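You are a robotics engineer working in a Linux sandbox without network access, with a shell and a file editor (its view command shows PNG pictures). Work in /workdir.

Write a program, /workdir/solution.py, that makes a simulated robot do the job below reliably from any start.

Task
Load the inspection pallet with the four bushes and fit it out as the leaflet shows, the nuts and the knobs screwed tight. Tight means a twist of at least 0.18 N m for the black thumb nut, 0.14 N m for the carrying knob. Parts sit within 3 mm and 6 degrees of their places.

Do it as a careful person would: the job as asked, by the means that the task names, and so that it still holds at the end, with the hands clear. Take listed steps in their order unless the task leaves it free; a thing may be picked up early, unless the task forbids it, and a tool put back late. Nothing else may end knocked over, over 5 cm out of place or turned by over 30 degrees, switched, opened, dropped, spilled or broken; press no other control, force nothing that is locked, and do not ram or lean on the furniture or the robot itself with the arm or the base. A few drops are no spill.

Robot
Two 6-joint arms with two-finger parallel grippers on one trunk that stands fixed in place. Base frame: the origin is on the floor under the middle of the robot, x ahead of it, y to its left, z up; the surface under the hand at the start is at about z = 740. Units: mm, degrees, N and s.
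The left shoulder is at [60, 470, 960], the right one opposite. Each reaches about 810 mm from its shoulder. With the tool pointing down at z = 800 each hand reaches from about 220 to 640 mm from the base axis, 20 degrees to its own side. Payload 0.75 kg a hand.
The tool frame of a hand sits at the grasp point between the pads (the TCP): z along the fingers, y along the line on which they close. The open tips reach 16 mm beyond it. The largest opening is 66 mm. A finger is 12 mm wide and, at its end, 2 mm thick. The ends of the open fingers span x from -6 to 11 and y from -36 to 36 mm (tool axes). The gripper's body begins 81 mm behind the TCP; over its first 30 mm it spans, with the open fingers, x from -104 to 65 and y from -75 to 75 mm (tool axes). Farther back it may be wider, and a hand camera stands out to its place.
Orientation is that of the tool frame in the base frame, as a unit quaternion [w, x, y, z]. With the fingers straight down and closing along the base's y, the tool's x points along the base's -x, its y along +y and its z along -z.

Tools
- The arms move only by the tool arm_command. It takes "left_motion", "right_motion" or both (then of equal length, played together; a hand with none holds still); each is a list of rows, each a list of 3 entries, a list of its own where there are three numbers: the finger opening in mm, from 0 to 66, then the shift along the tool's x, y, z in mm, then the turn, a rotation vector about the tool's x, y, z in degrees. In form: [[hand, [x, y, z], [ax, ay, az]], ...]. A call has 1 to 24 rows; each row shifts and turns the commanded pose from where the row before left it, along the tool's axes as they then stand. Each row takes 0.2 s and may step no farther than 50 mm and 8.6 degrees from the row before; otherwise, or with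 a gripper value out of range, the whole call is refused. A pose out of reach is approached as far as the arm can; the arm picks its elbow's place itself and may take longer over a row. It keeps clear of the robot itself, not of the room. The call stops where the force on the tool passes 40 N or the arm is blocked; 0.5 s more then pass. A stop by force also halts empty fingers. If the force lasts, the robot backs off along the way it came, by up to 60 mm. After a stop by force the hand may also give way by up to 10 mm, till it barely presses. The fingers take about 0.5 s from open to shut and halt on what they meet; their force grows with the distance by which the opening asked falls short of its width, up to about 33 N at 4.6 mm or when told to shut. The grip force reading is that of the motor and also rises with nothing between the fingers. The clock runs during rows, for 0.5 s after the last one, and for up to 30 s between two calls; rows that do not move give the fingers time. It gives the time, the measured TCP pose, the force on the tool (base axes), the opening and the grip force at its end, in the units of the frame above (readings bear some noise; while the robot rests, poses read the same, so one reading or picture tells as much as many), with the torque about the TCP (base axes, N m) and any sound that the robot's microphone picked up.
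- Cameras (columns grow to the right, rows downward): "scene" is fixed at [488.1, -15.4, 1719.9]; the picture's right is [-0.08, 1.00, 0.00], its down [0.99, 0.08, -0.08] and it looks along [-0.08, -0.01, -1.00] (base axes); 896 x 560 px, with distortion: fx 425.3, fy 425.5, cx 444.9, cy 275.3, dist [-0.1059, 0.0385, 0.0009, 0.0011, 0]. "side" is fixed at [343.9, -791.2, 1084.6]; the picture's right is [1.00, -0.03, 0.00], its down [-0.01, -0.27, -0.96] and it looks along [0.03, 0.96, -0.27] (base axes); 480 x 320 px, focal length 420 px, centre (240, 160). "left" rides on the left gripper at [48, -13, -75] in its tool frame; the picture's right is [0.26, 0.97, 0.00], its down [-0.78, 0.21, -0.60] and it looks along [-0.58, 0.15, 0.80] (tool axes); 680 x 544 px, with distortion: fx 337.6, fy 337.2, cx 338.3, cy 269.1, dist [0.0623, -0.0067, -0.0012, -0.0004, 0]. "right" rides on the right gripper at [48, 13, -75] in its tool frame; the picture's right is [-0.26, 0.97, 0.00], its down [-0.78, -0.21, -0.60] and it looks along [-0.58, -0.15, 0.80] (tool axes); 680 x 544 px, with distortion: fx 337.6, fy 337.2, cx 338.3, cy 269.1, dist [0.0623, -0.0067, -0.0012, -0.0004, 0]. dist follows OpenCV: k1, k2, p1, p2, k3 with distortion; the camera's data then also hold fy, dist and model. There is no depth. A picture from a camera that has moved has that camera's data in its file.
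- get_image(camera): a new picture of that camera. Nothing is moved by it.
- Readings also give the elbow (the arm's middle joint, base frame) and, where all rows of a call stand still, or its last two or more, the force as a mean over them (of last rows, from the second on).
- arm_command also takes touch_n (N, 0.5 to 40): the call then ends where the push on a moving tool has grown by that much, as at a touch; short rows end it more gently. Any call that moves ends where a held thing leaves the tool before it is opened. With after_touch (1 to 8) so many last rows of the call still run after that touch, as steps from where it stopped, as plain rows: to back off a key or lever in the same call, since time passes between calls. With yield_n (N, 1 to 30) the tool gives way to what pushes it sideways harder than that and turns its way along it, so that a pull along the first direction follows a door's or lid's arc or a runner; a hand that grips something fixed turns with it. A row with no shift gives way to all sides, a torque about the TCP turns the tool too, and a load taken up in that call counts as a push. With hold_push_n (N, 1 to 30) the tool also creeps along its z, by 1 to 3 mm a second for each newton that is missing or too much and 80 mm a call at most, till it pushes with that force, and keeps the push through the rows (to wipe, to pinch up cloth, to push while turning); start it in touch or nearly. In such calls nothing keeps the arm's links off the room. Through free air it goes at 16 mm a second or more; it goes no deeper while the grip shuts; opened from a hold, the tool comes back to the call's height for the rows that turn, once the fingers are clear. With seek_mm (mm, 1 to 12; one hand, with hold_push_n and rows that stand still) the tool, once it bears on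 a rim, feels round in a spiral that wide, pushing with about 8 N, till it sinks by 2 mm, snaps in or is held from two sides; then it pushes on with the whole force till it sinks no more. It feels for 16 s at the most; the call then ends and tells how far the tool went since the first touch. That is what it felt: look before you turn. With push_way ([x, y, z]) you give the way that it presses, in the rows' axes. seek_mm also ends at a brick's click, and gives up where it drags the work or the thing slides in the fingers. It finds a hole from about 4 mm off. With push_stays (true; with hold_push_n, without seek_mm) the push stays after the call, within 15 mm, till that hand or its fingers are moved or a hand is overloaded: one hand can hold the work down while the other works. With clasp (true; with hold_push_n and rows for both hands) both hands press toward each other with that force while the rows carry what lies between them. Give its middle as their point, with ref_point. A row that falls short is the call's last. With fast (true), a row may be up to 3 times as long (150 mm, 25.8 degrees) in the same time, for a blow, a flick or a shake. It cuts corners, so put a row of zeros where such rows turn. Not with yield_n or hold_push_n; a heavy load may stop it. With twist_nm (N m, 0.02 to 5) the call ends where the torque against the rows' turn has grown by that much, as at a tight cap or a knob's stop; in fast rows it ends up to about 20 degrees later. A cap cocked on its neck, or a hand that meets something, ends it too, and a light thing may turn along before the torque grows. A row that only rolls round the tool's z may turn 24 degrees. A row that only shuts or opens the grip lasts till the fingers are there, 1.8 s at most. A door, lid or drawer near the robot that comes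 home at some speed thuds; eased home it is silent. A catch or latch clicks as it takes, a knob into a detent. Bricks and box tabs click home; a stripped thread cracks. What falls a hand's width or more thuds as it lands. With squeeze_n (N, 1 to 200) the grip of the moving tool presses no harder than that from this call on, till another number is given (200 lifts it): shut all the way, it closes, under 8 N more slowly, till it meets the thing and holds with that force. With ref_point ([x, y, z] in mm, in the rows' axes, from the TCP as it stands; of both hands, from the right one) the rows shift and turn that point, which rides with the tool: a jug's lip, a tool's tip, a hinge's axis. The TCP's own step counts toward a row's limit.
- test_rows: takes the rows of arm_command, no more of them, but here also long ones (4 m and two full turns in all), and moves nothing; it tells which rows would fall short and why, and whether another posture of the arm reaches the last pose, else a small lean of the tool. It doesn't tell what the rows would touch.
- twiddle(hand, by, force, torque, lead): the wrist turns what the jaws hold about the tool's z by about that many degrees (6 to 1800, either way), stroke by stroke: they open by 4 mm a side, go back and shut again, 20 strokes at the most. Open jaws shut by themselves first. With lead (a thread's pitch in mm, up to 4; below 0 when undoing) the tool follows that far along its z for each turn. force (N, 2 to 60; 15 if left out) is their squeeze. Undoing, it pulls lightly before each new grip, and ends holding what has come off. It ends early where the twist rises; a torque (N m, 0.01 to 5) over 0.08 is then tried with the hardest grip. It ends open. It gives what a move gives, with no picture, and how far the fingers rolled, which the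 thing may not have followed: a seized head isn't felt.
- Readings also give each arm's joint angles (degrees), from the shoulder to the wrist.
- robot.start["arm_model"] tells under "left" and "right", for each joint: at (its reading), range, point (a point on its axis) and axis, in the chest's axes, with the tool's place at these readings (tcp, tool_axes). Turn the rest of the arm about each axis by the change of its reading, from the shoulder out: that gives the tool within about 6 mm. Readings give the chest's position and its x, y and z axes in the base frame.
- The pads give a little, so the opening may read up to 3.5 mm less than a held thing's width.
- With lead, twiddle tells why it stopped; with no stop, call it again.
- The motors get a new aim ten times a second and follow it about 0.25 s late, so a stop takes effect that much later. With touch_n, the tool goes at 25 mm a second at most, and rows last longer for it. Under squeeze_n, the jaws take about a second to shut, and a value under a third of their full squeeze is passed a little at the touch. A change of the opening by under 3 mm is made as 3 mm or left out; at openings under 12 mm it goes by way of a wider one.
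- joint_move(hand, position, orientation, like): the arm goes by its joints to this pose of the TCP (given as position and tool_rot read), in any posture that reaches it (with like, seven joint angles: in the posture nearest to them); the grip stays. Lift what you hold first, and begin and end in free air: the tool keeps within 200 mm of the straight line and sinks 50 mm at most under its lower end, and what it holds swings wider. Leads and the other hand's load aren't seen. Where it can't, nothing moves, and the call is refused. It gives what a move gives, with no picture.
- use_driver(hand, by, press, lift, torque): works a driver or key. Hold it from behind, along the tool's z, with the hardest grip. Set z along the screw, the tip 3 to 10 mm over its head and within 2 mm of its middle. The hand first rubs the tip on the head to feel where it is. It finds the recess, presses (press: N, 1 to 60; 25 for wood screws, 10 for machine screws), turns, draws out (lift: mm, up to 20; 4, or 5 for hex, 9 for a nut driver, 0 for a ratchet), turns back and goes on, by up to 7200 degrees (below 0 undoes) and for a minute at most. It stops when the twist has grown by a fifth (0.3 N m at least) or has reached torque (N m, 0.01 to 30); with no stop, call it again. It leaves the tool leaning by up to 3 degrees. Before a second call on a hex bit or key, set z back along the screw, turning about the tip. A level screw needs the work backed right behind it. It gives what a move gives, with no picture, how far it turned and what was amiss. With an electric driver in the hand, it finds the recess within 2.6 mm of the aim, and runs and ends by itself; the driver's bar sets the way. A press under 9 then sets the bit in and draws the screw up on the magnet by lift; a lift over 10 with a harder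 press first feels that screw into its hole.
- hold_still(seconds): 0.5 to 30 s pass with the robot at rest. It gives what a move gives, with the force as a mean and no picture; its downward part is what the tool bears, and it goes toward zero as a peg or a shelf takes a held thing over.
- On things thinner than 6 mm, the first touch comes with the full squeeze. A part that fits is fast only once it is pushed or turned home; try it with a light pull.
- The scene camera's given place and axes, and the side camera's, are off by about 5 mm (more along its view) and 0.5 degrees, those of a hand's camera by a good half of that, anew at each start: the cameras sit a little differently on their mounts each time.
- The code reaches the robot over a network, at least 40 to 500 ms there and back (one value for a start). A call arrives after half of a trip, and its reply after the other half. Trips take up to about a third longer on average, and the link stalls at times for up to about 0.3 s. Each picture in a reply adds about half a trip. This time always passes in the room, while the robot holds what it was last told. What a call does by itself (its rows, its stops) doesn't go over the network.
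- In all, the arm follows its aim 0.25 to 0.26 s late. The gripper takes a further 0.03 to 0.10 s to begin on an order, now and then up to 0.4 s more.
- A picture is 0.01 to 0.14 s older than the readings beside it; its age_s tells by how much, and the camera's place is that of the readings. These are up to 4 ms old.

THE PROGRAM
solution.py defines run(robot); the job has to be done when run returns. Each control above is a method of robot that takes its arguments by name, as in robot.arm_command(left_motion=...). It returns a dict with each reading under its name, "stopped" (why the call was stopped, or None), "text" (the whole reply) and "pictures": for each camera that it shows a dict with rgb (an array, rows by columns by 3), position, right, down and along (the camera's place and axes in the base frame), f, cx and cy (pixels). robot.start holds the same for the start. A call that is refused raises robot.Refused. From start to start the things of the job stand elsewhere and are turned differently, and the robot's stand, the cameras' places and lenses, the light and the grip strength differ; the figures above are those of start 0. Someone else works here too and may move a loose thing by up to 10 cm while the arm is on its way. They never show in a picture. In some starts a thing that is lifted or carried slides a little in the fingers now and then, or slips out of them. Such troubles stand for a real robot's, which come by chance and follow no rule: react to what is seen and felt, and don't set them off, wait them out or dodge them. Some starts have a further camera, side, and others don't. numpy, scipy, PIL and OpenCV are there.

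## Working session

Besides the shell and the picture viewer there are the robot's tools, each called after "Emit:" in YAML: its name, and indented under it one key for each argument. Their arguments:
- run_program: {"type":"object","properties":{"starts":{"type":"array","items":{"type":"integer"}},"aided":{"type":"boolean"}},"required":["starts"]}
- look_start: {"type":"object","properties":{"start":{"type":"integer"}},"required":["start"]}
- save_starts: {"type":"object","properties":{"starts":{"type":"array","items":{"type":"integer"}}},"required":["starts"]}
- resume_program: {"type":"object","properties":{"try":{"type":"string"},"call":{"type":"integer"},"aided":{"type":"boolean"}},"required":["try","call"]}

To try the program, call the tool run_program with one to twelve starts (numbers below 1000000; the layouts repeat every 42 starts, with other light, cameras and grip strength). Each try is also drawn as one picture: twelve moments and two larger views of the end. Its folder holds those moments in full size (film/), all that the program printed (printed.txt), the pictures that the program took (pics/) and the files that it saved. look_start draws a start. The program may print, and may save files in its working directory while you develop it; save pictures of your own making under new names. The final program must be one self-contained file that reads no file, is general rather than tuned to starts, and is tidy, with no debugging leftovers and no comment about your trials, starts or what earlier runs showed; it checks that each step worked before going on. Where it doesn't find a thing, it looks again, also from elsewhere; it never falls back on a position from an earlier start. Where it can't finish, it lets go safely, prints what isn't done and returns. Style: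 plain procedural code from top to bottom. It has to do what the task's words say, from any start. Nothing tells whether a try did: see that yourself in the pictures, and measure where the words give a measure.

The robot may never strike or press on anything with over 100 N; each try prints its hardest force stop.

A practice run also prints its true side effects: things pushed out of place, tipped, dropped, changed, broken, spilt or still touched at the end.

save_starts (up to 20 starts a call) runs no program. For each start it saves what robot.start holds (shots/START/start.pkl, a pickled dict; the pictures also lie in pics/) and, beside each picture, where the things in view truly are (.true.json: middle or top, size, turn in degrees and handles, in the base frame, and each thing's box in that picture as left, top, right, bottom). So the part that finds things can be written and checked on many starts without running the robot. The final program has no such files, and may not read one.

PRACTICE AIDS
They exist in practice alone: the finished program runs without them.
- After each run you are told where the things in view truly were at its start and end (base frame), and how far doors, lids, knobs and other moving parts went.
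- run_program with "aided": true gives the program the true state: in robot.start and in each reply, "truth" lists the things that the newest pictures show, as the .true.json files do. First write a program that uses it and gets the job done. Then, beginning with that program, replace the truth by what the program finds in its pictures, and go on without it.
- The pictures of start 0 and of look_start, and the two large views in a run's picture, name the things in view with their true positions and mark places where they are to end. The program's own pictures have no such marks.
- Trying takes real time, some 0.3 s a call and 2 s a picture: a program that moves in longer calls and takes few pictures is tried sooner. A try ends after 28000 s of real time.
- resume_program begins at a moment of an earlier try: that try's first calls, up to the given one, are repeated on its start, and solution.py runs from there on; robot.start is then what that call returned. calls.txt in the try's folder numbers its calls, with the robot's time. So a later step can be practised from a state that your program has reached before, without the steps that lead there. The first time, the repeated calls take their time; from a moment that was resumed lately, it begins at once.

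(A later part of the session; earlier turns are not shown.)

```bash
cd /workdir; ls; ls src dev runs; wc -l src/*.py; cat src/00_head.py src/10_geometry.py
```

```text
build.py
dev
pics
runs
shots
solution.py
src
start0
v
dev:
L.sh
S.py
a.py
common.py
debug.py
e_plant.py
ed.py
fing.py
geo0.py
geo1.py
kin.py
lib0.py
mont.py
palviews.pkl
sc0.py
shape.py
t_fing.py
t_pal.py
t_scene.py
vis0.py

runs:
002_start1
004_start0
005_start1
005_start17
005_start25
006_start11
006_start27
006_start6
007_start2
007_start25
007_start37
008_start2
008_start25
009_start25
010_start2
010_start25
010_start37

src:
00_head.py
10_geometry.py
20_edges.py
30_bench.py
40_motion.py
50_tracking.py
60_planning.py
70_handling.py
80_run.py
   66 src/00_head.py
   90 src/10_geometry.py
  242 src/20_edges.py
  134 src/30_bench.py
  134 src/40_motion.py
  152 src/50_tracking.py
   83 src/60_planning.py
   92 src/70_handling.py
   41 src/80_run.py
 1034 total
"""Load the inspection pallet: mandrels, bushes, clamps, nuts, knobs and datum balls."""
import cv2
import numpy as np
from numpy.linalg import inv, norm
from scipy.spatial.transform import Rotation

# The robot (mm, degrees).
HANDS = ("left", "right")
SHOULDER = {"left": np.array([60.0, 470.0, 960.0]), "right": np.array([60.0, -470.0, 960.0])}
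LINK, ELBOW, WRIST = 300.0, 59.55, 199.7
LEAST_JOINTS = np.array([-175, -100, 20, -175, -100, -175])
# How far each joint trails its command for friction, and how far it droops under its weight.
FRICTION = np.array([0.11, 0.8, 0.3, 0.22, 0.25, 0.15])
DROOP = np.array([0, 0.6, 0, 0, 0, 0])
EAGERNESS = np.array([3, 6, 0.7, 1, 0.7, 1])
# The finger tips, and the point between them that is set on a part's axis, in the tool frame.
TIP_Z, PINCH = 15.5, np.array([4.0, 0, 12])
# Sections through a finger: z, least x, greatest x, inner and outer y beyond half the opening.
FINGER = np.array([(TIP_Z, -1.9, 8, 0, 2), (-30, -18.3, 17.2, 4.6, 22), (-40, -22, 26, 5.6, 30), (-66, -24, 30, 8, 40)])

# The pallet, in its own frame: x along it, z = 0 on its top.
TABLE, DECK = 740.0, 760.0
MANDREL_HOLES = [(-42, 36), (42, 36), (-42, -36), (42, -36)]
BALL_HOLES = [(-100, 52), (-100, -52), (100, -52)]
LONG_STUDS = [(-42, 0), (42, 0)]
SHORT_STUDS = [(-100, 0), (100, 0)]
STUDS = [(x, y, 53) for x, y in LONG_STUDS] + [(x, y, 9) for x, y in SHORT_STUDS]
PALLET, RACK = (236, 140), (200, 92)
TRANSIT = 885.0

# The parts in the leaflet's order. level: height of the seat over the pallet; entry: how far over its seat a part meets
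# its hole or stud; foot, grip, top: heights on the part; widths: between the fingers, by their heading on the part.
PARTS = {
    "mandrel": {"seats": MANDREL_HOLES, "level": 0, "entry": 11, "foot": -11, "grip": 4.8, "top": 22, "widths": {0: 28}},
    "bush": {"seats": MANDREL_HOLES, "level": 8, "entry": 14, "foot": 0, "grip": 9, "top": 22, "widths": {0: 44}},
    "clamp": {"seats": LONG_STUDS, "level": 30, "entry": 23, "foot": 0, "grip": 5, "top": 10, "widths": {0: 18, 90: 50}},
    "nut": {"seats": LONG_STUDS, "level": 40, "entry": 13, "foot": 0, "grip": 7.5, "top": 14, "widths": {0: 26}},
    "knob": {"seats": SHORT_STUDS, "level": 0, "entry": 9, "foot": 0, "grip": 30, "top": 40, "widths": {0: 28}},
    "ball": {"seats": BALL_HOLES, "level": 0, "entry": 11, "foot": -11, "grip": 6, "top": 35, "widths": {0: 14}},
}

# Colour channels in which an edge is sought, as weights of red, green and blue.
LIGHT = np.array([1, 1, 1]) / 3
BLUE, RED, YELLOW = np.array([-1, 0, 1]), np.array([1, -1, 0]), np.array([0.5, 0.5, -1])

# Round parts as (radius, height) from their seat upwards.
SPHERE = [(7 * np.sin(a), 28 - 7 * np.cos(a)) for a in np.radians(np.arange(24, 181, 12))]
PROFILE = {
    "mandrel": [(4, -11), (5, -10), (5, -0.01), (14, 0), (14, 8), (9.75, 8.01), (9.75, 17.5), (7.3, 22)],
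    "ball": [(3, -11), (4, -10), (4, -0.01), (7, 0), (7, 13), (2.5, 18), (2.5, 21.4)] + SPHERE,
    "bush": [(22, 0), (22, 22)],
    "nut": [(7, 0), (7, 3.99), (13, 4), (13, 14)],
    "knob": [(8, 0), (8, 24), (14, 26), (14, 37), (11, 40)],
}
BALL_R, BALL_Z = 7.0, 28.0
BORE = {"clamp": 3.75, "bush": 10.2, "nut": 3.4}

# A part from above: colour, least and greatest area, width, height of the middle of what shows.
LOOKS = {
    "mandrel": ("blue", 300, 1200, 29, 10),
    "bush": ("white", 1000, 2400, 44, 21),
    "clamp": ("red", 350, 1500, 20, 8),
    "nut": ("dark", 300, 1000, 26, 10),
    "knob": ("yellow", 350, 1400, 31, 30),
    "ball": ("white", 70, 400, 13, 26),
}


# ---------------------------------------------------------------- geometry

def turn(vector):
    """Rotation matrix of a rotation vector in degrees."""
    return cv2.Rodrigues(np.radians(np.asarray(vector, float)))[0]


def turn_of(matrix):
    """Rotation vector, in degrees, of a rotation matrix."""
    return Rotation.from_matrix(matrix).as_rotvec(degrees=True)


def frame(position=(0, 0, 0), axes=np.eye(3)):
    pose = np.eye(4)
    pose[:3, :3], pose[:3, 3] = axes, position
    return pose


def upright(x, y, z, yaw=0.0):
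    return frame((x, y, z), turn((0, 0, yaw)))


def carry(pose, points):
    return np.asarray(points, float) @ pose[:3, :3].T + pose[:3, 3]


def shifted(pose, by):
    return frame(by) @ pose


def raised(pose, by):
    return shifted(pose, (0, 0, by))


def twist(change, pivot):
    """The motion that turns about the pivot by change[3:] and shifts by change[:3]."""
    axes = turn(change[3:])
    return frame(pivot - axes @ pivot + change[:3], axes)


def twist_of(motion, pivot):
    return np.r_[carry(motion, pivot) - pivot, turn_of(motion[:3, :3])]


def heading(vector):
    return np.degrees(np.arctan2(vector[1], vector[0]))


def wrapped(angle, period=360.0):
    return (angle + period / 2) % period - period / 2


def tilt_of(pose):
    return np.degrees(np.arccos(np.clip(pose[2, 2], -1, 1)))


def ring(count):
    angle = (np.arange(count) + 0.5) * 2 * np.pi / count
    return np.stack([np.cos(angle), np.sin(angle), 0 * angle], 1)


def tool_axes(yaw, lean):
    """Fingers down, leaning away from the camera's side towards the heading yaw."""
    return turn((0, 0, yaw)) @ turn((0, 180 - lean, 0))


def wrist_of(hand, pose):
    return pose[:3, 3] - WRIST * pose[:3, 2] - SHOULDER[hand]


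def joints_of(hand, pose):
    wrist = wrist_of(hand, pose)
    upper, kink = np.hypot(LINK, ELBOW), np.arctan2(ELBOW, LINK)
    bend = np.arccos(np.clip((wrist @ wrist - upper ** 2 - LINK ** 2) / (2 * upper * LINK), -1, 0.995))
    lift = np.arctan2(norm(wrist[:2]), wrist[2]) - np.arctan2(LINK * np.sin(bend), upper + LINK * np.cos(bend))
    q = np.r_[heading(wrist), np.degrees([lift - kink, bend + kink])]
    m = (turn((0, 0, q[0])) @ turn((0, q[1] + q[2], 0))).T @ pose[:3, :3]
    return np.r_[q, np.degrees([np.arctan2(m[1, 2], m[0, 2]), np.arccos(np.clip(m[2, 2], -1, 1)),
                                np.arctan2(m[2, 1], -m[2, 0])])]


def pose_of(hand, q):
    axes = turn((0, 0, q[0])) @ turn((0, q[1], 0))
    position = SHOULDER[hand] + axes @ (ELBOW, 0, LINK)
    axes = axes @ turn((0, q[2], 0))
    position = position + axes[:, 2] * LINK
    axes = axes @ turn((0, 0, q[3])) @ turn((0, q[4], 0))
    return frame(position + axes[:, 2] * WRIST, axes @ turn((0, 0, q[5])))
```

```bash
cd /workdir; cat src/20_edges.py src/30_bench.py
```

```text
# ---------------------------------------------------------------- fitting shapes to pictures

def view_of(picture, pose=None):
    """A picture with its lens and the camera's pose (columns: right, down, along)."""
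    if pose is None:
        pose = frame(picture["position"], np.array([picture[k] for k in ("right", "down", "along")]).T)
    return {"pose": pose, "rgb": cv2.GaussianBlur(picture["rgb"].astype(np.float32), (0, 0), 0.7),
            "focal": np.array([picture["f"], picture.get("fy", picture["f"])]),
            "centre": np.array([picture["cx"], picture["cy"]]), "dist": picture.get("dist", np.zeros(5)),
            "hidden": np.zeros(picture["rgb"].shape[:2], np.uint8)}


def project(view, points):
    local = (np.asarray(points, float) - view["pose"][:3, 3]) @ view["pose"][:3, :3]
    depth = np.maximum(local[..., 2], 0.55 * np.hypot(local[..., 0], local[..., 1]) + 1e-6)
    x, y = local[..., 0] / depth, local[..., 1] / depth
    k1, k2, p1, p2, k3 = view["dist"]
    r = x * x + y * y
    gain = 1 + r * (k1 + r * (k2 + r * k3))
    bent = np.stack([x * gain + 2 * p1 * x * y + p2 * (r + 2 * x * x),
                     y * gain + 2 * p2 * x * y + p1 * (r + 2 * y * y)], -1)
    return bent * view["focal"] + view["centre"]


def sample(image, pixels, outside=0):
    return cv2.remap(image, pixels.astype(np.float32), None, cv2.INTER_LINEAR,
                     borderMode=cv2.BORDER_CONSTANT, borderValue=outside)


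def blot(mask, view, points, margin=2):
    """Mark the outline round the points in the mask."""
    hull = cv2.convexHull(project(view, points).round().astype(np.int32))
    cv2.fillConvexPoly(mask, hull, 255)
    cv2.polylines(mask, [hull], True, 255, 2 * margin)


def edges(points, along, outward, channel, signed=True):
    """Edge samples as rows: point, tangent, outward way, channel that falls outwards, whether it must fall."""
    columns = [np.broadcast_to(np.asarray(c, float), np.shape(points)) for c in (points, along, outward, channel)]
    return np.hstack(columns + [np.full((len(points), 1), float(signed))])


def circle_edges(centre, radius, channel, count=36, signed=True):
    out = ring(count)
    return edges(centre + radius * out, np.cross((0, 0, 1), out), out, channel, signed)


def line_edges(start, end, outward, channel, count, signed=True):
    way = np.subtract(end, start)
    return edges(start + np.outer((np.arange(count) + 0.5) / count, way), way / norm(way), outward, channel, signed)


def flank_edges(foot, radius, height, eye, channel, count):
    """The two flanks of an upright cylinder as the eye sees them."""
    towards = (eye - foot) * (1, 1, 0)
    far = max(norm(towards), radius + 0.1)
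    sides = []
    for sign in (1, -1):
        out = turn((0, 0, sign * np.degrees(np.arccos(radius / far)))) @ towards / max(norm(towards), 1e-6)
        sides.append(line_edges(foot + radius * out, foot + radius * out + (0, 0, height), out, channel, count))
    return np.vstack(sides)


def moved_edges(pose, model):
    axes = pose[:3, :3].T
    return np.hstack([carry(pose, model[:, :3]), model[:, 3:6] @ axes, model[:, 6:9] @ axes, model[:, 9:]])


def solid(kind, points):
    """Whether points, in the part's frame, lie inside it."""
    if kind == "clamp":
        return (np.abs(points - (0, 0, 5)) < (24.7, 8.7, 4.8)).all(-1)
    radius, height = np.array(PROFILE[kind]).T
    return norm(points[..., :2], axis=-1) < np.interp(points[..., 2], height, radius, left=0, right=0) - 0.15


def unblocked(kind, model, eye, outline):
    """The samples that the part itself does not hide; with outline, only those on its silhouette."""
    rays = eye - model[:, :3]
    rays /= norm(rays, axis=1)[:, None]
    steps = np.geomspace(1.0, 40, 16)
    steps = np.r_[steps, -steps] if outline else steps
    return model[~solid(kind, model[:, None, :3] + steps[:, None] * rays[:, None]).any(1)]


def part_edges(kind, eye, lowest=-99):
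    """The edges of a part that show from the eye, both in the part's frame."""
    up = np.array([0.0, 0.0, 1.0])
    outline, inner = [], []
    if kind == "clamp":
        for sign in (1, -1):
            for z in (0.2, 9.8):
                outline.append(line_edges((-22, 8.8 * sign, z), (22, 8.8 * sign, z), (0, sign, z - 5), RED, 24))
                outline.append(line_edges((24.8 * sign, -6.5, z), (24.8 * sign, 6.5, z), (sign, 0, z - 5), RED, 14))
        inner.append(circle_edges(9.8 * up, BORE["clamp"], -RED, 28))
    elif kind == "ball":
        towards = eye - BALL_Z * up
        far = norm(towards)
        facing = Rotation.align_vectors([towards], [up])[0].as_matrix()
        limb = circle_edges(up * BALL_R ** 2 / far, BALL_R * np.sqrt(1 - (BALL_R / far) ** 2), LIGHT, 56)
        outline.append(moved_edges(frame(BALL_Z * up, facing), limb))
        radius, height = PROFILE[kind][4]
        inner.append(circle_edges(height * up, radius, LIGHT, 44))
        inner.append(circle_edges(0 * up, radius, LIGHT, 36, signed=False))
    elif kind == "bush":
        inner.append(circle_edges(22 * up, 21.8, LIGHT, 72))
        inner.append(circle_edges(22 * up, BORE["bush"], -LIGHT, 40))
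    else:
        channel = {"mandrel": BLUE, "knob": YELLOW, "nut": -LIGHT}[kind]
        profile = [step for step in PROFILE[kind] if step[1] >= max(lowest, 0)]
        for radius, height in profile:
            outline.append(circle_edges(height * up, radius, channel, int(4 * radius)))
        for (radius, low), (next_radius, high) in zip(profile, profile[1:]):
            if radius == next_radius:
                outline.append(flank_edges(low * up, radius, high - low, eye, channel, int(0.7 * (high - low)) + 1))
        if kind == "nut":
            inner.append(circle_edges(14 * up, BORE["nut"], -LIGHT, 24))
        else:
            inner += [circle_edges(profile[i][1] * up, profile[i][0], LIGHT, 36, signed=False)
                      for i in ((-1, -4) if kind == "mandrel" else (-1, -2))]
    seen = [unblocked(kind, np.vstack(group), eye, group is outline) for group in (outline, inner) if group]
    if outline and kind != "ball":
        rim = seen[0]
        across = np.cross(rim[:, 3:6], eye - rim[:, :3])
        middle = (0, 0, 5) if kind == "clamp" else rim[:, :3] * up
        rim[:, 6:9] = across * np.sign((across * (rim[:, :3] - middle)).sum(1))[:, None] / norm(across, axis=1)[:, None]
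    return np.vstack(seen)


def edge_pixels(view, model, hidden):
    """Where the samples fall in the picture, their outward normals there and whether they can be seen."""
    at = project(view, model[:, :3])
    along = project(view, model[:, :3] + 0.1 * model[:, 3:6]) - at
    normal = along[:, ::-1] * (1, -1) / (norm(along, axis=1)[:, None] + 1e-12)
    normal *= np.sign(((project(view, model[:, :3] + 0.1 * model[:, 6:9]) - at) * normal).sum(1))[:, None]
    inside = ((at > 4) & (at < np.array(hidden.shape[::-1]) - 5)).all(1)
    return at, normal, inside & (sample(hidden, at[None], 255)[0] == 0)


def find_edges(view, model, at, normal, reach, hidden):
    """For each sample, the offset along its normal of the likeliest edge within reach, and its strength."""
    steps = np.arange(-reach - 1.5, reach + 1.6, 0.5)
    line = at[:, None] + steps[:, None] * normal[:, None]
    side = (normal[:, ::-1] * (1, -1))[:, None]
    line = np.clip(line, 1, np.array(hidden.shape[::-1]) - 2)
    colours = sum(sample(view["rgb"], line + k * side) for k in (-1, 0, 1)) / 3
    level = (colours * model[:, None, 9:12]).sum(-1)
    fall = level[:, :-2] - level[:, 2:]
    fall = np.where(model[:, 12:] > 0, fall, np.abs(fall))
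    before, here, after = fall[:, :-2], fall[:, 1:-1], fall[:, 2:]
    peak = (here >= before) & (here > after) & (sample(hidden, line[:, 2:-2], 255) == 0)
    merit = peak * np.maximum(here, 0) / (np.abs(here) + 8) * np.exp(-0.5 * (steps[2:-2] / reach) ** 2)
    pick = np.arange(len(at)), merit.argmax(1)
    fine = 0.25 * (before[pick] - after[pick]) / np.minimum(before[pick] - 2 * here[pick] + after[pick], -1e-6)
    return steps[2:-2][pick[1]] + np.clip(fine, -0.5, 0.5), here[pick] * peak[pick]


def fit_edges(view, shape, pose, pivot, spread, hidden, change=np.zeros(6), reaches=(9, 6, 4, 2.5, 2, 2)):
    """Move a shape from its expected pose onto the edges in the picture.

    shape(eye) gives the samples in the shape's frame; spread is the covariance of the twist about the pivot.
    """
    prior = inv(spread)
    result = {"pose": pose, "change": change, "spread": spread, "hits": 0, "share": 0.0, "merit": -1e9}
    for reach in reaches:
        now = twist(change, pivot) @ pose
        model = moved_edges(now, shape(carry(inv(now), view["pose"][:3, 3])))
        if len(model) < 12:
            return result
        at, normal, seen = edge_pixels(view, model, hidden)
        if seen.sum() < 12:
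            return result
        model, at, normal = model[seen], at[seen], normal[seen]
        offset, strength = find_edges(view, model, at, normal, reach, hidden)
        slope = np.stack([((project(view, model[:, :3] + 0.05 * e) - at) * normal).sum(1) / 0.05
                          for e in np.eye(3)], 1)
        slope = np.hstack([slope, np.radians(np.cross(model[:, :3] - pivot - change[:3], slope))])
        trust = np.clip((strength - 1.0) / 4, 0, 1)
        step = np.zeros(6)
        for scale in (1.0, 0.5, 0.3, 0.25):
            miss = offset - slope @ step
            weight = trust / (1 + (miss / (scale * reach)) ** 2) ** 2 / max(0.8, 0.3 * reach) ** 2
            knowledge = (slope.T * weight) @ slope + prior
            step = np.linalg.solve(knowledge, slope.T @ (weight * offset) - prior @ change)
        change = change + step
    hits = (np.abs(offset - slope @ step) < 1.0) & (strength > 2.0)
    return {"pose": twist(change, pivot) @ pose, "change": change, "spread": inv(knowledge),
            "marks": (at + offset[:, None] * normal, hits, at, normal),  # DBG
            "hits": int(hits.sum()), "share": hits.mean(), "merit": hits.sum() - 0.5 * change @ prior @ change}


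def best_fit(view, shape, pose, pivot, spread, hidden, tries, enough, reaches=(9, 6, 4, 2.5, 2, 2)):
    """The best of several fits begun at scattered poses; ends early once enough of the samples lie on edges."""
    begins = np.random.default_rng(0).multivariate_normal(np.zeros(6), spread, tries)
    begins *= np.linspace(0, 1.2, tries)[:, None] ** 0.5
    best = None
    for count, begin in enumerate(begins):
        fit = fit_edges(view, shape, pose, pivot, spread, hidden, begin, reaches)
        if best is None or fit["merit"] > best["merit"]:
            best = fit
        if best["share"] >= enough and count >= tries // 5:
            break
    return best


def finger_edges(opening):
    """The outline of the two fingers, in the tool frame."""
    lines = []
    for side in (1, -1):
        def corner(x, y, z):
            return np.array([x, side * (opening / 2 + y), z])
        lines += [line_edges(corner(-19.8, 5.04, -34.5), corner(-2.84, 0.28, 12.7), (-1, -side, 0), -LIGHT, 24),
                  line_edges(corner(-0.8, 0, TIP_Z), corner(7, 0, TIP_Z), (0, 0, 1), -LIGHT, 10),
                  line_edges(corner(8.4, 2.75, 13.7), corner(14.4, 15.9, -16.4), (1, side, 0), -LIGHT, 24)]
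    return np.vstack(lines)


def finger_points(opening, side):
    """Points all over the edges of one finger, in the tool frame."""
    heights = np.arange(TIP_Z, -66, -3.0)
    back, front, inner, outer = (np.interp(-heights, -FINGER[:, 0], column) for column in FINGER[:, 1:].T)
    return np.vstack([np.stack([x, side * (opening / 2 + y), heights], 1)
                      for x in np.linspace(back, front, 6) for y in (inner, (inner + outer) / 2, outer)])


def part_points(kind, lowest=-99):
    """Points all round a part, in its own frame."""
    if kind == "clamp":
        return np.array([(x, y, z) for x in range(-25, 26, 5) for y in (-9, 0, 9) for z in (0, 10)], float)
    return np.vstack([radius * ring(16) + (0, 0, height) for radius, height in PROFILE[kind] if height >= lowest])


def pallet_edges(_eye):
    """The rim of the pallet's top and of its holes."""
    lines = [circle_edges((x, y, 0), radius, LIGHT, 24)
             for holes, radius in ((MANDREL_HOLES, 6.5), (BALL_HOLES, 5.45)) for x, y in holes]
    for sign in (1, -1):
        lines.append(line_edges((-113, 69.1 * sign, 0), (113, 69.1 * sign, 0), (0, sign, 0), -LIGHT, 70))
        lines.append(line_edges((117.1 * sign, -65, 0), (117.1 * sign, 65, 0), (sign, 0, 0), -LIGHT, 42))
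    return np.vstack(lines)


# ---------------------------------------------------------------- finding things on the bench

CELL, PLAN_Z = 2.0, 755.0
GRID = np.stack(np.meshgrid(np.arange(160, 960, CELL), np.arange(-800, 600, CELL), [PLAN_Z], indexing="ij"), -1)[:, :, 0]


def cells_of(points):
    """Column and row of points in the plan of the bench."""
    return (np.asarray(points, float)[..., 1::-1] - GRID[0, 0, 1::-1]) / CELL


def disc(radius):
    return cv2.getStructuringElement(cv2.MORPH_ELLIPSE, (2 * int(round(radius / CELL)) + 1,) * 2)


def morph(mask, operation, radius):
    return cv2.morphologyEx(mask.astype(np.uint8), operation, disc(radius)) > 0


def at_height(view, cell, height):
    """The point at this height that the plan shows in the cell."""
    eye = view["pose"][:3, 3]
    point = GRID[0, 0] + (CELL * cell[1], CELL * cell[0], 0)
    return eye + (point - eye) * (height - eye[2]) / (PLAN_Z - eye[2])


def colour_plan(view):
    """The bench from above, sorted into masks by colour; colours are judged against the green bench top."""
    pixels = project(view, GRID)
    seen = morph(sample(view["hidden"], pixels, 255) == 0, cv2.MORPH_ERODE, 4)
    level = np.log(sample(view["rgb"], pixels) + 8)
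    tint = cv2.blur(level @ (-0.5, 1, -0.5), (3, 3))
    tint -= np.percentile(cv2.medianBlur(tint.astype(np.float32), 5)[seen], 88)
    bench = morph(seen & (np.abs(tint) < 0.02), cv2.MORPH_OPEN, 8)
    for _ in range(2):
        sums = cv2.resize(np.dstack([level, np.ones_like(tint)]) * bench[..., None], None, fx=0.25, fy=0.25,
                          interpolation=cv2.INTER_AREA)
        sums = cv2.GaussianBlur(sums, (0, 0), 5) + 0.05 * cv2.GaussianBlur(sums, (0, 0), 15) + 1e-3 * sums.mean((0, 1))
        excess = level - cv2.resize(sums[..., :3] / (sums[..., 3:] + 1e-12), tint.shape[::-1])
        bench = morph(seen & (np.abs(tint) < 0.025) & (np.abs(excess[..., 1] + 0.1) < 0.3), cv2.MORPH_OPEN, 4)
    red = seen & (excess @ RED > 0.5)
    blue = seen & (excess @ BLUE > 0.35)
    yellow = seen & (excess @ YELLOW > 0.3) & (tint > 0.03)
    plain = seen & ~red & ~blue & ~yellow
    return {"bench": bench, "seen": seen, "shade": excess.mean(2) * seen, "red": red, "blue": blue, "yellow": yellow,
            "white": plain & (excess[..., 0] > 0.2), "dark": plain & (tint + 0.04 * excess[..., 1] < -0.05) & (excess[..., 1] < 0)}


def outline_mask(contour):
    return cv2.fillPoly(np.zeros(GRID.shape[:2], np.uint8), [np.round(contour).astype(np.int32)], 1) > 0


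def contours_of(mask):
    return cv2.findContours(mask.astype(np.uint8), cv2.RETR_EXTERNAL, cv2.CHAIN_APPROX_NONE)[0]


def slab_mask(pose, size, margin=0.0):
    return outline_mask(cells_of(carry(pose, (np.r_[size, 0] / 2 + margin) * np.sign(ring(4)))))


def bench_top(plan):
    """The bench with all that stands on it."""
    wide = [c for c in contours_of(morph(plan["bench"], cv2.MORPH_CLOSE, 14)) if cv2.contourArea(c) * CELL ** 2 > 30000]
    return outline_mask(cv2.convexHull(np.vstack(wide))) if wide else plan["bench"]


def find_slab(view, plan, size, matter):
    """The pose of a plate of this size that has bench top round it, and how well it matches (up to 1)."""
    inside = cv2.blur(matter.astype(np.float32) - plan["bench"], (3, 3))
    outside = cv2.blur(plan["bench"].astype(np.float32), (3, 3))
    box = (np.array(size) / CELL).astype(int) | 1
    best = (-1.0, None)
    for angle in np.arange(-90, 90, 1.5):
        warp = cv2.getRotationMatrix2D(np.array(inside.shape[::-1]) / 2, angle, 1) + [(0, 0, 0), (0, 0, 150)]
        within, around = (cv2.warpAffine(image, warp, (700, 700)) for image in (inside, outside))
        band = (cv2.boxFilter(around, -1, box + 10, normalize=False)
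                - cv2.boxFilter(around, -1, box, normalize=False)) / ((box + 10).prod() - box.prod())
        _, score, _, cell = cv2.minMaxLoc(0.65 * cv2.blur(within, box) + 0.35 * band)
        if score > best[0]:
            middle = at_height(view, cv2.invertAffineTransform(warp) @ (*cell, 1), (TABLE + DECK) / 2)
            best = score, upright(middle[0], middle[1], DECK, -90 - angle)
    return best[1], best[0]


def find_boards(matter):
    """The outlines of large things, such as the leaflet."""
    return [cv2.convexHull(c)[:, 0] for c in contours_of(morph(morph(matter, cv2.MORPH_CLOSE, 2), cv2.MORPH_OPEN, 34))
            if cv2.contourArea(c) * CELL ** 2 > 9000]


def foot_of(view, outline):
    """The side of an outline that faces the robot: a pose at its middle, x pointing inwards, and its width."""
    corners = np.array([at_height(view, c, TABLE) for c in cv2.approxPolyDP(outline, 2, True)[:, 0]])
    best = (-np.inf,)
    for one, other in zip(corners, np.roll(corners, 1, 0)):
        inwards = np.cross((0, 0, 1), other - one)
        inwards *= np.sign(inwards @ (corners.mean(0) - one))
        if inwards[0] > best[0]:
            best = inwards[0], upright(*(one + other) / 2, heading(inwards)), norm(inwards) + 60
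    return best[1:]


def find_parts(view, plan, barred, on_rack):
    """Blobs that have the colour and size of a part, each with its kind, its pose and a measure of doubt."""
    found = []
    for kind, (colour, least, most, width, height) in LOOKS.items():
        mask = plan[colour] & ~barred
        if colour in ("white", "dark"):
            filled = cv2.drawContours(np.zeros(mask.shape, np.uint8),
                                      [c for c in contours_of(mask) if len(c) < 200], -1, 1, -1) > 0
            mask = morph((mask | filled) & (on_rack == (kind == "ball")), cv2.MORPH_OPEN, 4 if kind == "ball" else 8)
        for contour in contours_of(mask):
            moments = cv2.moments(contour)
            area = (moments["m00"] + len(contour) / 2) * CELL ** 2
            sides = (np.sort(cv2.minAreaRect(contour)[1]) + 1) * CELL
            if not least < area < most or abs(sides[0] - width) > 9 or sides[1] > 70:
                continue
            cell = np.array([moments["m10"], moments["m01"]]) / moments["m00"]
            yaw = 90 - np.degrees(0.5 * np.arctan2(2 * moments["mu11"], moments["mu20"] - moments["mu02"]))

            def around(image, radius):
                return sample(image.astype(np.float32), (cell + ring(24)[:, :2] * radius / CELL)[None])[0]

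            doubt = abs(sides[0] - width) / 8 + 1 - around(plan["bench"] | on_rack, sides[1] / 2 + 9).mean()
            if kind == "bush":
                doubt += 2 * np.clip(0.3 - around(plan["shade"], 16).min() + around(plan["shade"], 5).max(), 0, 1)
            if kind == "nut" and around(plan["bench"], 22).mean() < 0.4:
                continue
            ground = DECK - 1 if around(on_rack, 0).any() else TABLE
            x, y, _ = at_height(view, cell, ground + height)
            found.append({"kind": kind, "pose": upright(x, y, ground, yaw), "doubt": doubt})
    return found
```

```bash
cd /workdir; cat src/40_motion.py src/50_tracking.py
```

```text
# ---------------------------------------------------------------- moving the arms

class Trouble(Exception):
    """A step did not work."""


def reading(arm, name):
    return np.array(arm["reply"][arm["name"] + "_" + name], float)


def read_pose(arm):
    return frame(reading(arm, "position"), Rotation.from_quat(np.roll(reading(arm, "tool_rot"), -1)).as_matrix())


def read_joints(arm):
    return joints_of(arm["name"], read_pose(arm))


def true_pose(arm, joints=None):
    """Where the tool is, once the errors that the pictures have shown are added to the readings."""
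    joints = read_joints(arm) if joints is None else joints
    return shifted(pose_of(arm["name"], joints + arm["errors"][:6]), arm["errors"][6:])


def joints_for(arm, pose):
    return joints_of(arm["name"], shifted(pose, -arm["errors"][6:])) - arm["errors"][:6]


def joint_slopes(arm, joints, pivot):
    """The tool's twist about the pivot for a degree of each joint."""
    back = inv(true_pose(arm, joints))
    return np.stack([twist_of(true_pose(arm, joints + 0.01 * e) @ back, pivot) / 0.01 for e in np.eye(6)], 1)


def play(arm, aims, **options):
    """Command the arm through these joint angles."""
    rows, poses = [], [arm["aim"]]
    for joints in aims:
        begin = poses[-1]
        whole = twist_of(inv(begin) @ pose_of(arm["name"], joints), np.zeros(3))
        count = int(max(norm(whole[:3]) / 45, norm(whole[3:]) / (22 if norm(whole[3:5]) < 1e-6 else 8.4))) + 1
        for k in range(count):
            poses.append(begin @ twist(whole * (k + 1) / count, np.zeros(3)))
            step = twist_of(inv(poses[-2]) @ poses[-1], np.zeros(3)).round(5)
            rows.append([arm["opening"], step[:3].tolist(), step[3:].tolist()])
    for first in range(0, len(rows), 24):
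        arm["reply"] = arm["robot"].arm_command(**{arm["name"] + "_motion": rows[first:first + 24]}, **options)
        arm["aim"] = poses[min(first + 24, len(rows))]
        if arm["reply"]["stopped"]:
            arm["aim"] = read_pose(arm)
            raise Trouble(f"the {arm['name']} arm was stopped: {arm['reply']['stopped']}")


def aim_joints(arm):
    return joints_of(arm["name"], arm["aim"])


def set_grip(arm, opening):
    arm["opening"] = float(opening)
    play(arm, [aim_joints(arm)] * 2)


def line_to(arm, goal, step):
    """Joint angles along the straight way to the goal."""
    begin = true_pose(arm)
    whole = twist_of(goal @ inv(begin), begin[:3, 3])
    count = int(max(norm(whole[:3]), 4 * norm(whole[3:])) / step) + 1
    return [joints_for(arm, twist(whole * (k + 1) / count, begin[:3, 3]) @ begin) for k in range(count)]


def follow(arm, path, learn=0.5):
    """Go through the joint angles, leading each joint against its friction, and take the lead off at the end."""
    joints, lead, aims = read_joints(arm), np.zeros(6), []
    for wanted in path:
        lead = np.clip(lead + EAGERNESS * wrapped(wanted - joints), -FRICTION, FRICTION)
        aims.append(wanted + lead - arm["droop"])
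        joints = wanted
    play(arm, aims + [aims[-1], joints - arm["droop"]])
    arm["droop"] += learn * np.clip(wrapped(read_joints(arm) - joints), -1, 1)


def miss_of(arm, goal):
    return carry(goal, arm["point"]) - carry(true_pose(arm), arm["point"])


def steer(arm, goal, step=5.0):
    """Go straight to the goal through free air."""
    follow(arm, line_to(arm, goal, step))


def settle(arm, goal, across, height=1.5):
    """Shift the working point until it is this close to where the goal puts it."""
    for _ in range(8):
        miss = miss_of(arm, goal)
        if norm(miss[:2]) < across and abs(miss[2]) < height:
            break
        steer(arm, shifted(true_pose(arm), miss), 2)
        across *= 1.08


def rise(arm, height):
    """Lift the tool to this height, drawing it in where the arm would be stretched straight."""
    pose = true_pose(arm)
    if pose[2, 3] < height - 8:
        follow(arm, [np.maximum(joints, LEAST_JOINTS) for joints in line_to(arm, raised(pose, height - pose[2, 3]), 15)])


def travel(arm, goal, height=TRANSIT):
    """Up, across and down to the goal. The wrist goes straight and its joints turn evenly."""
    rise(arm, height)
    name, begin = arm["name"], read_joints(arm)
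    end = np.maximum(joints_for(arm, raised(goal, max(height - goal[2, 3], 0))), LEAST_JOINTS)
    ends = [pose_of(name, begin), pose_of(name, end)]
    count = int(max(norm(ends[1][:3, 3] - ends[0][:3, 3]) / 25, norm(end - begin) / 7)) + 2
    path = []
    for share in np.sin(np.linspace(0, np.pi / 2, count + 1)[1:]) ** 2:
        wrist = (1 - share) * wrist_of(name, ends[0]) + share * wrist_of(name, ends[1])
        joints = begin + share * (end - begin)
        for _ in range(3):
            joints[:3] = joints_of(name, frame(SHOULDER[name] + wrist + (0, 0, WRIST)))[:3]
            wrist[2] += (1 - share) * ends[0][2, 3] + share * ends[1][2, 3] - pose_of(name, joints)[2, 3]
        path.append(np.maximum(joints, LEAST_JOINTS))
    path += [np.maximum(joints_for(arm, raised(goal, above)), LEAST_JOINTS)
             for above in np.arange(0, max(height - goal[2, 3], 0) ** 0.67, 2.5)[::-1] ** 1.5]
    follow(arm, path)


def park(arm):
    side = np.sign(SHOULDER[arm["name"]][1])
    goal = frame(SHOULDER[arm["name"]] + (200, 180 * side, 10), tool_axes(42 * side, 0))
    if norm(goal[:3, 3] - true_pose(arm)[:3, 3]) > 40:
        travel(arm, goal, TRANSIT + 20)


# ---------------------------------------------------------------- keeping track of the work

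def new_job(robot):
    """All that is known of the arms and the work.

    "errors" holds each arm's joint errors and shift and, last, the pallet's x, y and turn; "spread" is their covariance.
    """
    job = {"robot": robot, "errors": np.zeros(21), "spread": np.diag(([1.5] * 6 + [7, 7, 2]) * 2 + [1, 1, 1]) ** 2.0,
           "loose": [], "fitted": [], "boards": [], "rack": None, "arms": []}
    for first, name in zip((0, 9), HANDS):
        arm = {"robot": robot, "name": name, "reply": robot.start, "first": first,
               "errors": job["errors"][first:first + 9], "opening": 66.0, "held": None, "point": PINCH,
               "droop": DROOP.copy(), "looked": np.zeros(6)}
        arm["aim"] = read_pose(arm)
        arm["given_mount"] = arm["mount"] = inv(arm["aim"]) @ view_of(robot.start["pictures"][name])["pose"]
        job["arms"].append(arm)
    return job


def pallet_pose(job):
    x, y, yaw = job["errors"][18:]
    return upright(x, y, DECK, yaw)


def seat_pose(job, seat):
    return pallet_pose(job) @ seat["place"]


def find_mount(arm, picture):
    """Find how the camera sits on the hand from where the fingers show."""
    view = view_of(picture, arm["given_mount"])
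    view["rgb"] = np.minimum(view["rgb"], 110)
    fit = best_fit(view, lambda _eye: finger_edges(reading(arm, "opening")), np.eye(4), view["pose"][:3, 3],
                   np.diag([3, 3, 3, 0.3, 0.3, 0.3]) ** 2, view["hidden"], 40, 0.9, (16, 10, 6, 4, 2.5, 2, 2))
    if fit["share"] > arm.get("mount_share", 0.5):
        arm["mount"], arm["mount_share"] = inv(fit["pose"]) @ arm["given_mount"], fit["share"]


def hand_view(arm):
    """A new picture from the hand's camera, with the fingers marked as hiding the rest."""
    picture = arm["robot"].get_image(camera=arm["name"])["pictures"][arm["name"]]
    if arm.get("mount_share", 0) < 0.9 and arm["held"] is None:
        find_mount(arm, picture)
    view = view_of(picture)
    view["joints"] = joints_of(arm["name"], view["pose"] @ inv(arm["given_mount"]))
    view["pose"] = arm["mount"]
    for side in (1, -1):
        points = finger_points(reading(arm, "opening"), side)
        blot(view["hidden"], view, points[points[:, 2] > -31], 3)
        blot(view["hidden"], view, points[points[:, 2] < -28], 3)
    view["pose"] = true_pose(arm, view["joints"]) @ arm["mount"]
    return view


def track_pallet(job, arm, view, tries=15):
    """Fit the pallet in a hand's picture and learn the arm's errors from it. Tells whether the fit held."""
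    hidden, pallet, own = view["hidden"].copy(), pallet_pose(job), slice(arm["first"], arm["first"] + 9)
    for seat in job["fitted"]:
        blot(hidden, view, carry(seat_pose(job, seat), part_points(seat["kind"], 0)), 5)
    if arm["held"]:
        blot(hidden, view, carry(true_pose(arm, view["joints"]) @ arm["held"]["pose"], part_points(arm["held"]["kind"])), 4)
    gone = np.abs(wrapped(view["joints"] - arm["looked"])) @ (1, 1, 0.5, 0.3, 0.5, 0.1)
    growth = np.zeros(21)
    growth[own] = min(0.15 + gone / 40, 1) * np.array([0.1, 0.2, 0.2, 0.3, 0.3, 0.3, 1, 1, 1])
    growth[18:] = 0.5, 0.5, 0.25
    known = job["spread"] + np.diag(growth ** 2)
    slopes = np.zeros((6, 21))
    slopes[:, own] = -np.hstack([joint_slopes(arm, view["joints"], pallet[:3, 3]), np.eye(6, 3)])
    slopes[(0, 1, 5), (18, 19, 20)] = 1
    for nudged in (0, 4):
        known[18:, 18:] += np.diag([nudged, nudged, nudged / 2]) ** 2
        spread = slopes @ known @ slopes.T + 1e-4 * np.eye(6)
        fit = best_fit(view, pallet_edges, pallet, pallet[:3, 3], spread, hidden, tries + 8 * nudged, 0.8)
        if fit["hits"] >= 45 and fit["share"] >= 0.65:
            gain = known @ slopes.T @ inv(spread)
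            job["errors"] += gain @ fit["change"]
            job["spread"] = known + gain @ (fit["spread"] - spread) @ gain.T
            seen_from = inv(fit["pose"]) @ view["pose"]
            for _ in range(2):
                rest = true_pose(arm, view["joints"]) @ arm["mount"] @ inv(pallet_pose(job) @ seen_from)
                job["errors"] += gain @ twist_of(rest, pallet[:3, 3])
            view["pose"], arm["looked"] = true_pose(arm, view["joints"]) @ arm["mount"], view["joints"]
            return True
    return False


def track_held(arm, view):
    """Measure how the held part sits in the fingers."""
    held = arm["held"]
    kind, in_hand = held["kind"], dict(view, pose=arm["mount"])
    for spread, tries in (((1.2, 0.5, 1.2, 1, 1.5, 1), 6), ((4, 1, 4, 2, 10, 2), 40)):
        fit = best_fit(in_hand, lambda eye: part_edges(kind, eye), held["pose"], PINCH, np.diag(spread) ** 2.0,
                       view["hidden"], tries, 0.8)
        if fit["hits"] >= 20 and fit["share"] >= 0.6:
            held["pose"] = fit["pose"]
            arm["point"] = carry(fit["pose"], (0, 0, PARTS[kind]["foot"]))
            return
    raise Trouble(f"the {kind} is not seen in the fingers")


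def track_part(view, part, across, tries):
    """Fit a standing part near where it is thought to be. Tells whether it was found."""
    kind = part["kind"]
    spread = np.diag([across, across, 0.4 * across + 0.5, 0.4, 0.4, across if kind == "clamp" else 0.1]) ** 2.0
    fit = best_fit(view, lambda eye: part_edges(kind, eye, 0), part["pose"], part["pose"][:3, 3], spread,
                   view["hidden"], tries, 0.85)
    found = fit["hits"] >= 30 and fit["share"] >= 0.62
    if found:
        middle = carry(fit["pose"], (0, 0, PARTS[kind]["grip"]))
        part["pose"] = raised(upright(*middle, heading(fit["pose"][:, 0])), -PARTS[kind]["grip"])
    return found


def survey(job):
    """With both arms out of the way, find the pallet, the rack, the leaflet and the loose parts from above."""
    for arm in job["arms"]:
        park(arm)
    view = view_of(job["robot"].get_image(camera="scene")["pictures"]["scene"])
    plan = colour_plan(view)
    top = bench_top(plan)
    pallet, score = find_slab(view, plan, PALLET, plan["dark"] & top)
    if score < 0.6:
        raise Trouble("the pallet is not seen")
    labels = [sample(view["rgb"], project(view, carry(pallet, [[(x, side * y, 0) for x in range(-20, 21, 2)]
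                                                              for y in range(56, 66)]))).mean() for side in (-1, 1)]
    job["errors"][18:] = pallet[0, 3], pallet[1, 3], heading(pallet[:, 0]) + 180 * np.argmax(labels)
    on_pallet = slab_mask(pallet, PALLET, 4)
    job["rack"] = find_slab(view, plan, RACK, (plan["dark"] + 2.0 * plan["blue"]) * (top & ~on_pallet))[0]
    on_rack = slab_mask(job["rack"], RACK, 4)
    outlines = find_boards(top & ~plan["bench"] & ~morph(on_pallet | on_rack, cv2.MORPH_DILATE, 8))
    job["boards"] = [foot_of(view, outline) for outline in outlines]
    job["free"] = plan["bench"]
    barred = np.any([outline_mask(outline) for outline in outlines] + [on_pallet, ~morph(top, cv2.MORPH_DILATE, 24)], 0)
    found = find_parts(view, plan, barred, on_rack)
    job["loose"] = [part for kind in PARTS for part in
                    sorted((p for p in found if p["kind"] == kind), key=lambda p: p["doubt"])[:len(PARTS[kind]["seats"])]]


def sight_pallet(job, arm):
    """Look at the whole pallet with this hand, which shows the arm's errors."""
    towards = (pallet_pose(job)[:3, 3] - SHOULDER[arm["name"]]) * (1, 1, 0)
    hits = 0
    for back, height, yaw in ((25, 925, 0), (20, 890, 35), (20, 890, -35), (60, 950, 0)):
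        spot = SHOULDER[arm["name"]] + towards / norm(towards) * min(norm(towards) - back, 555)
        travel(arm, frame((spot[0], spot[1], height), tool_axes(heading(towards) + yaw, 0)))
        hits += track_pallet(job, arm, hand_view(arm), 20 if hits else 120)
        if hits == 2:
            arm["sighted"] = True
            return
    raise Trouble(f"the {arm['name']} hand does not see the pallet")
```

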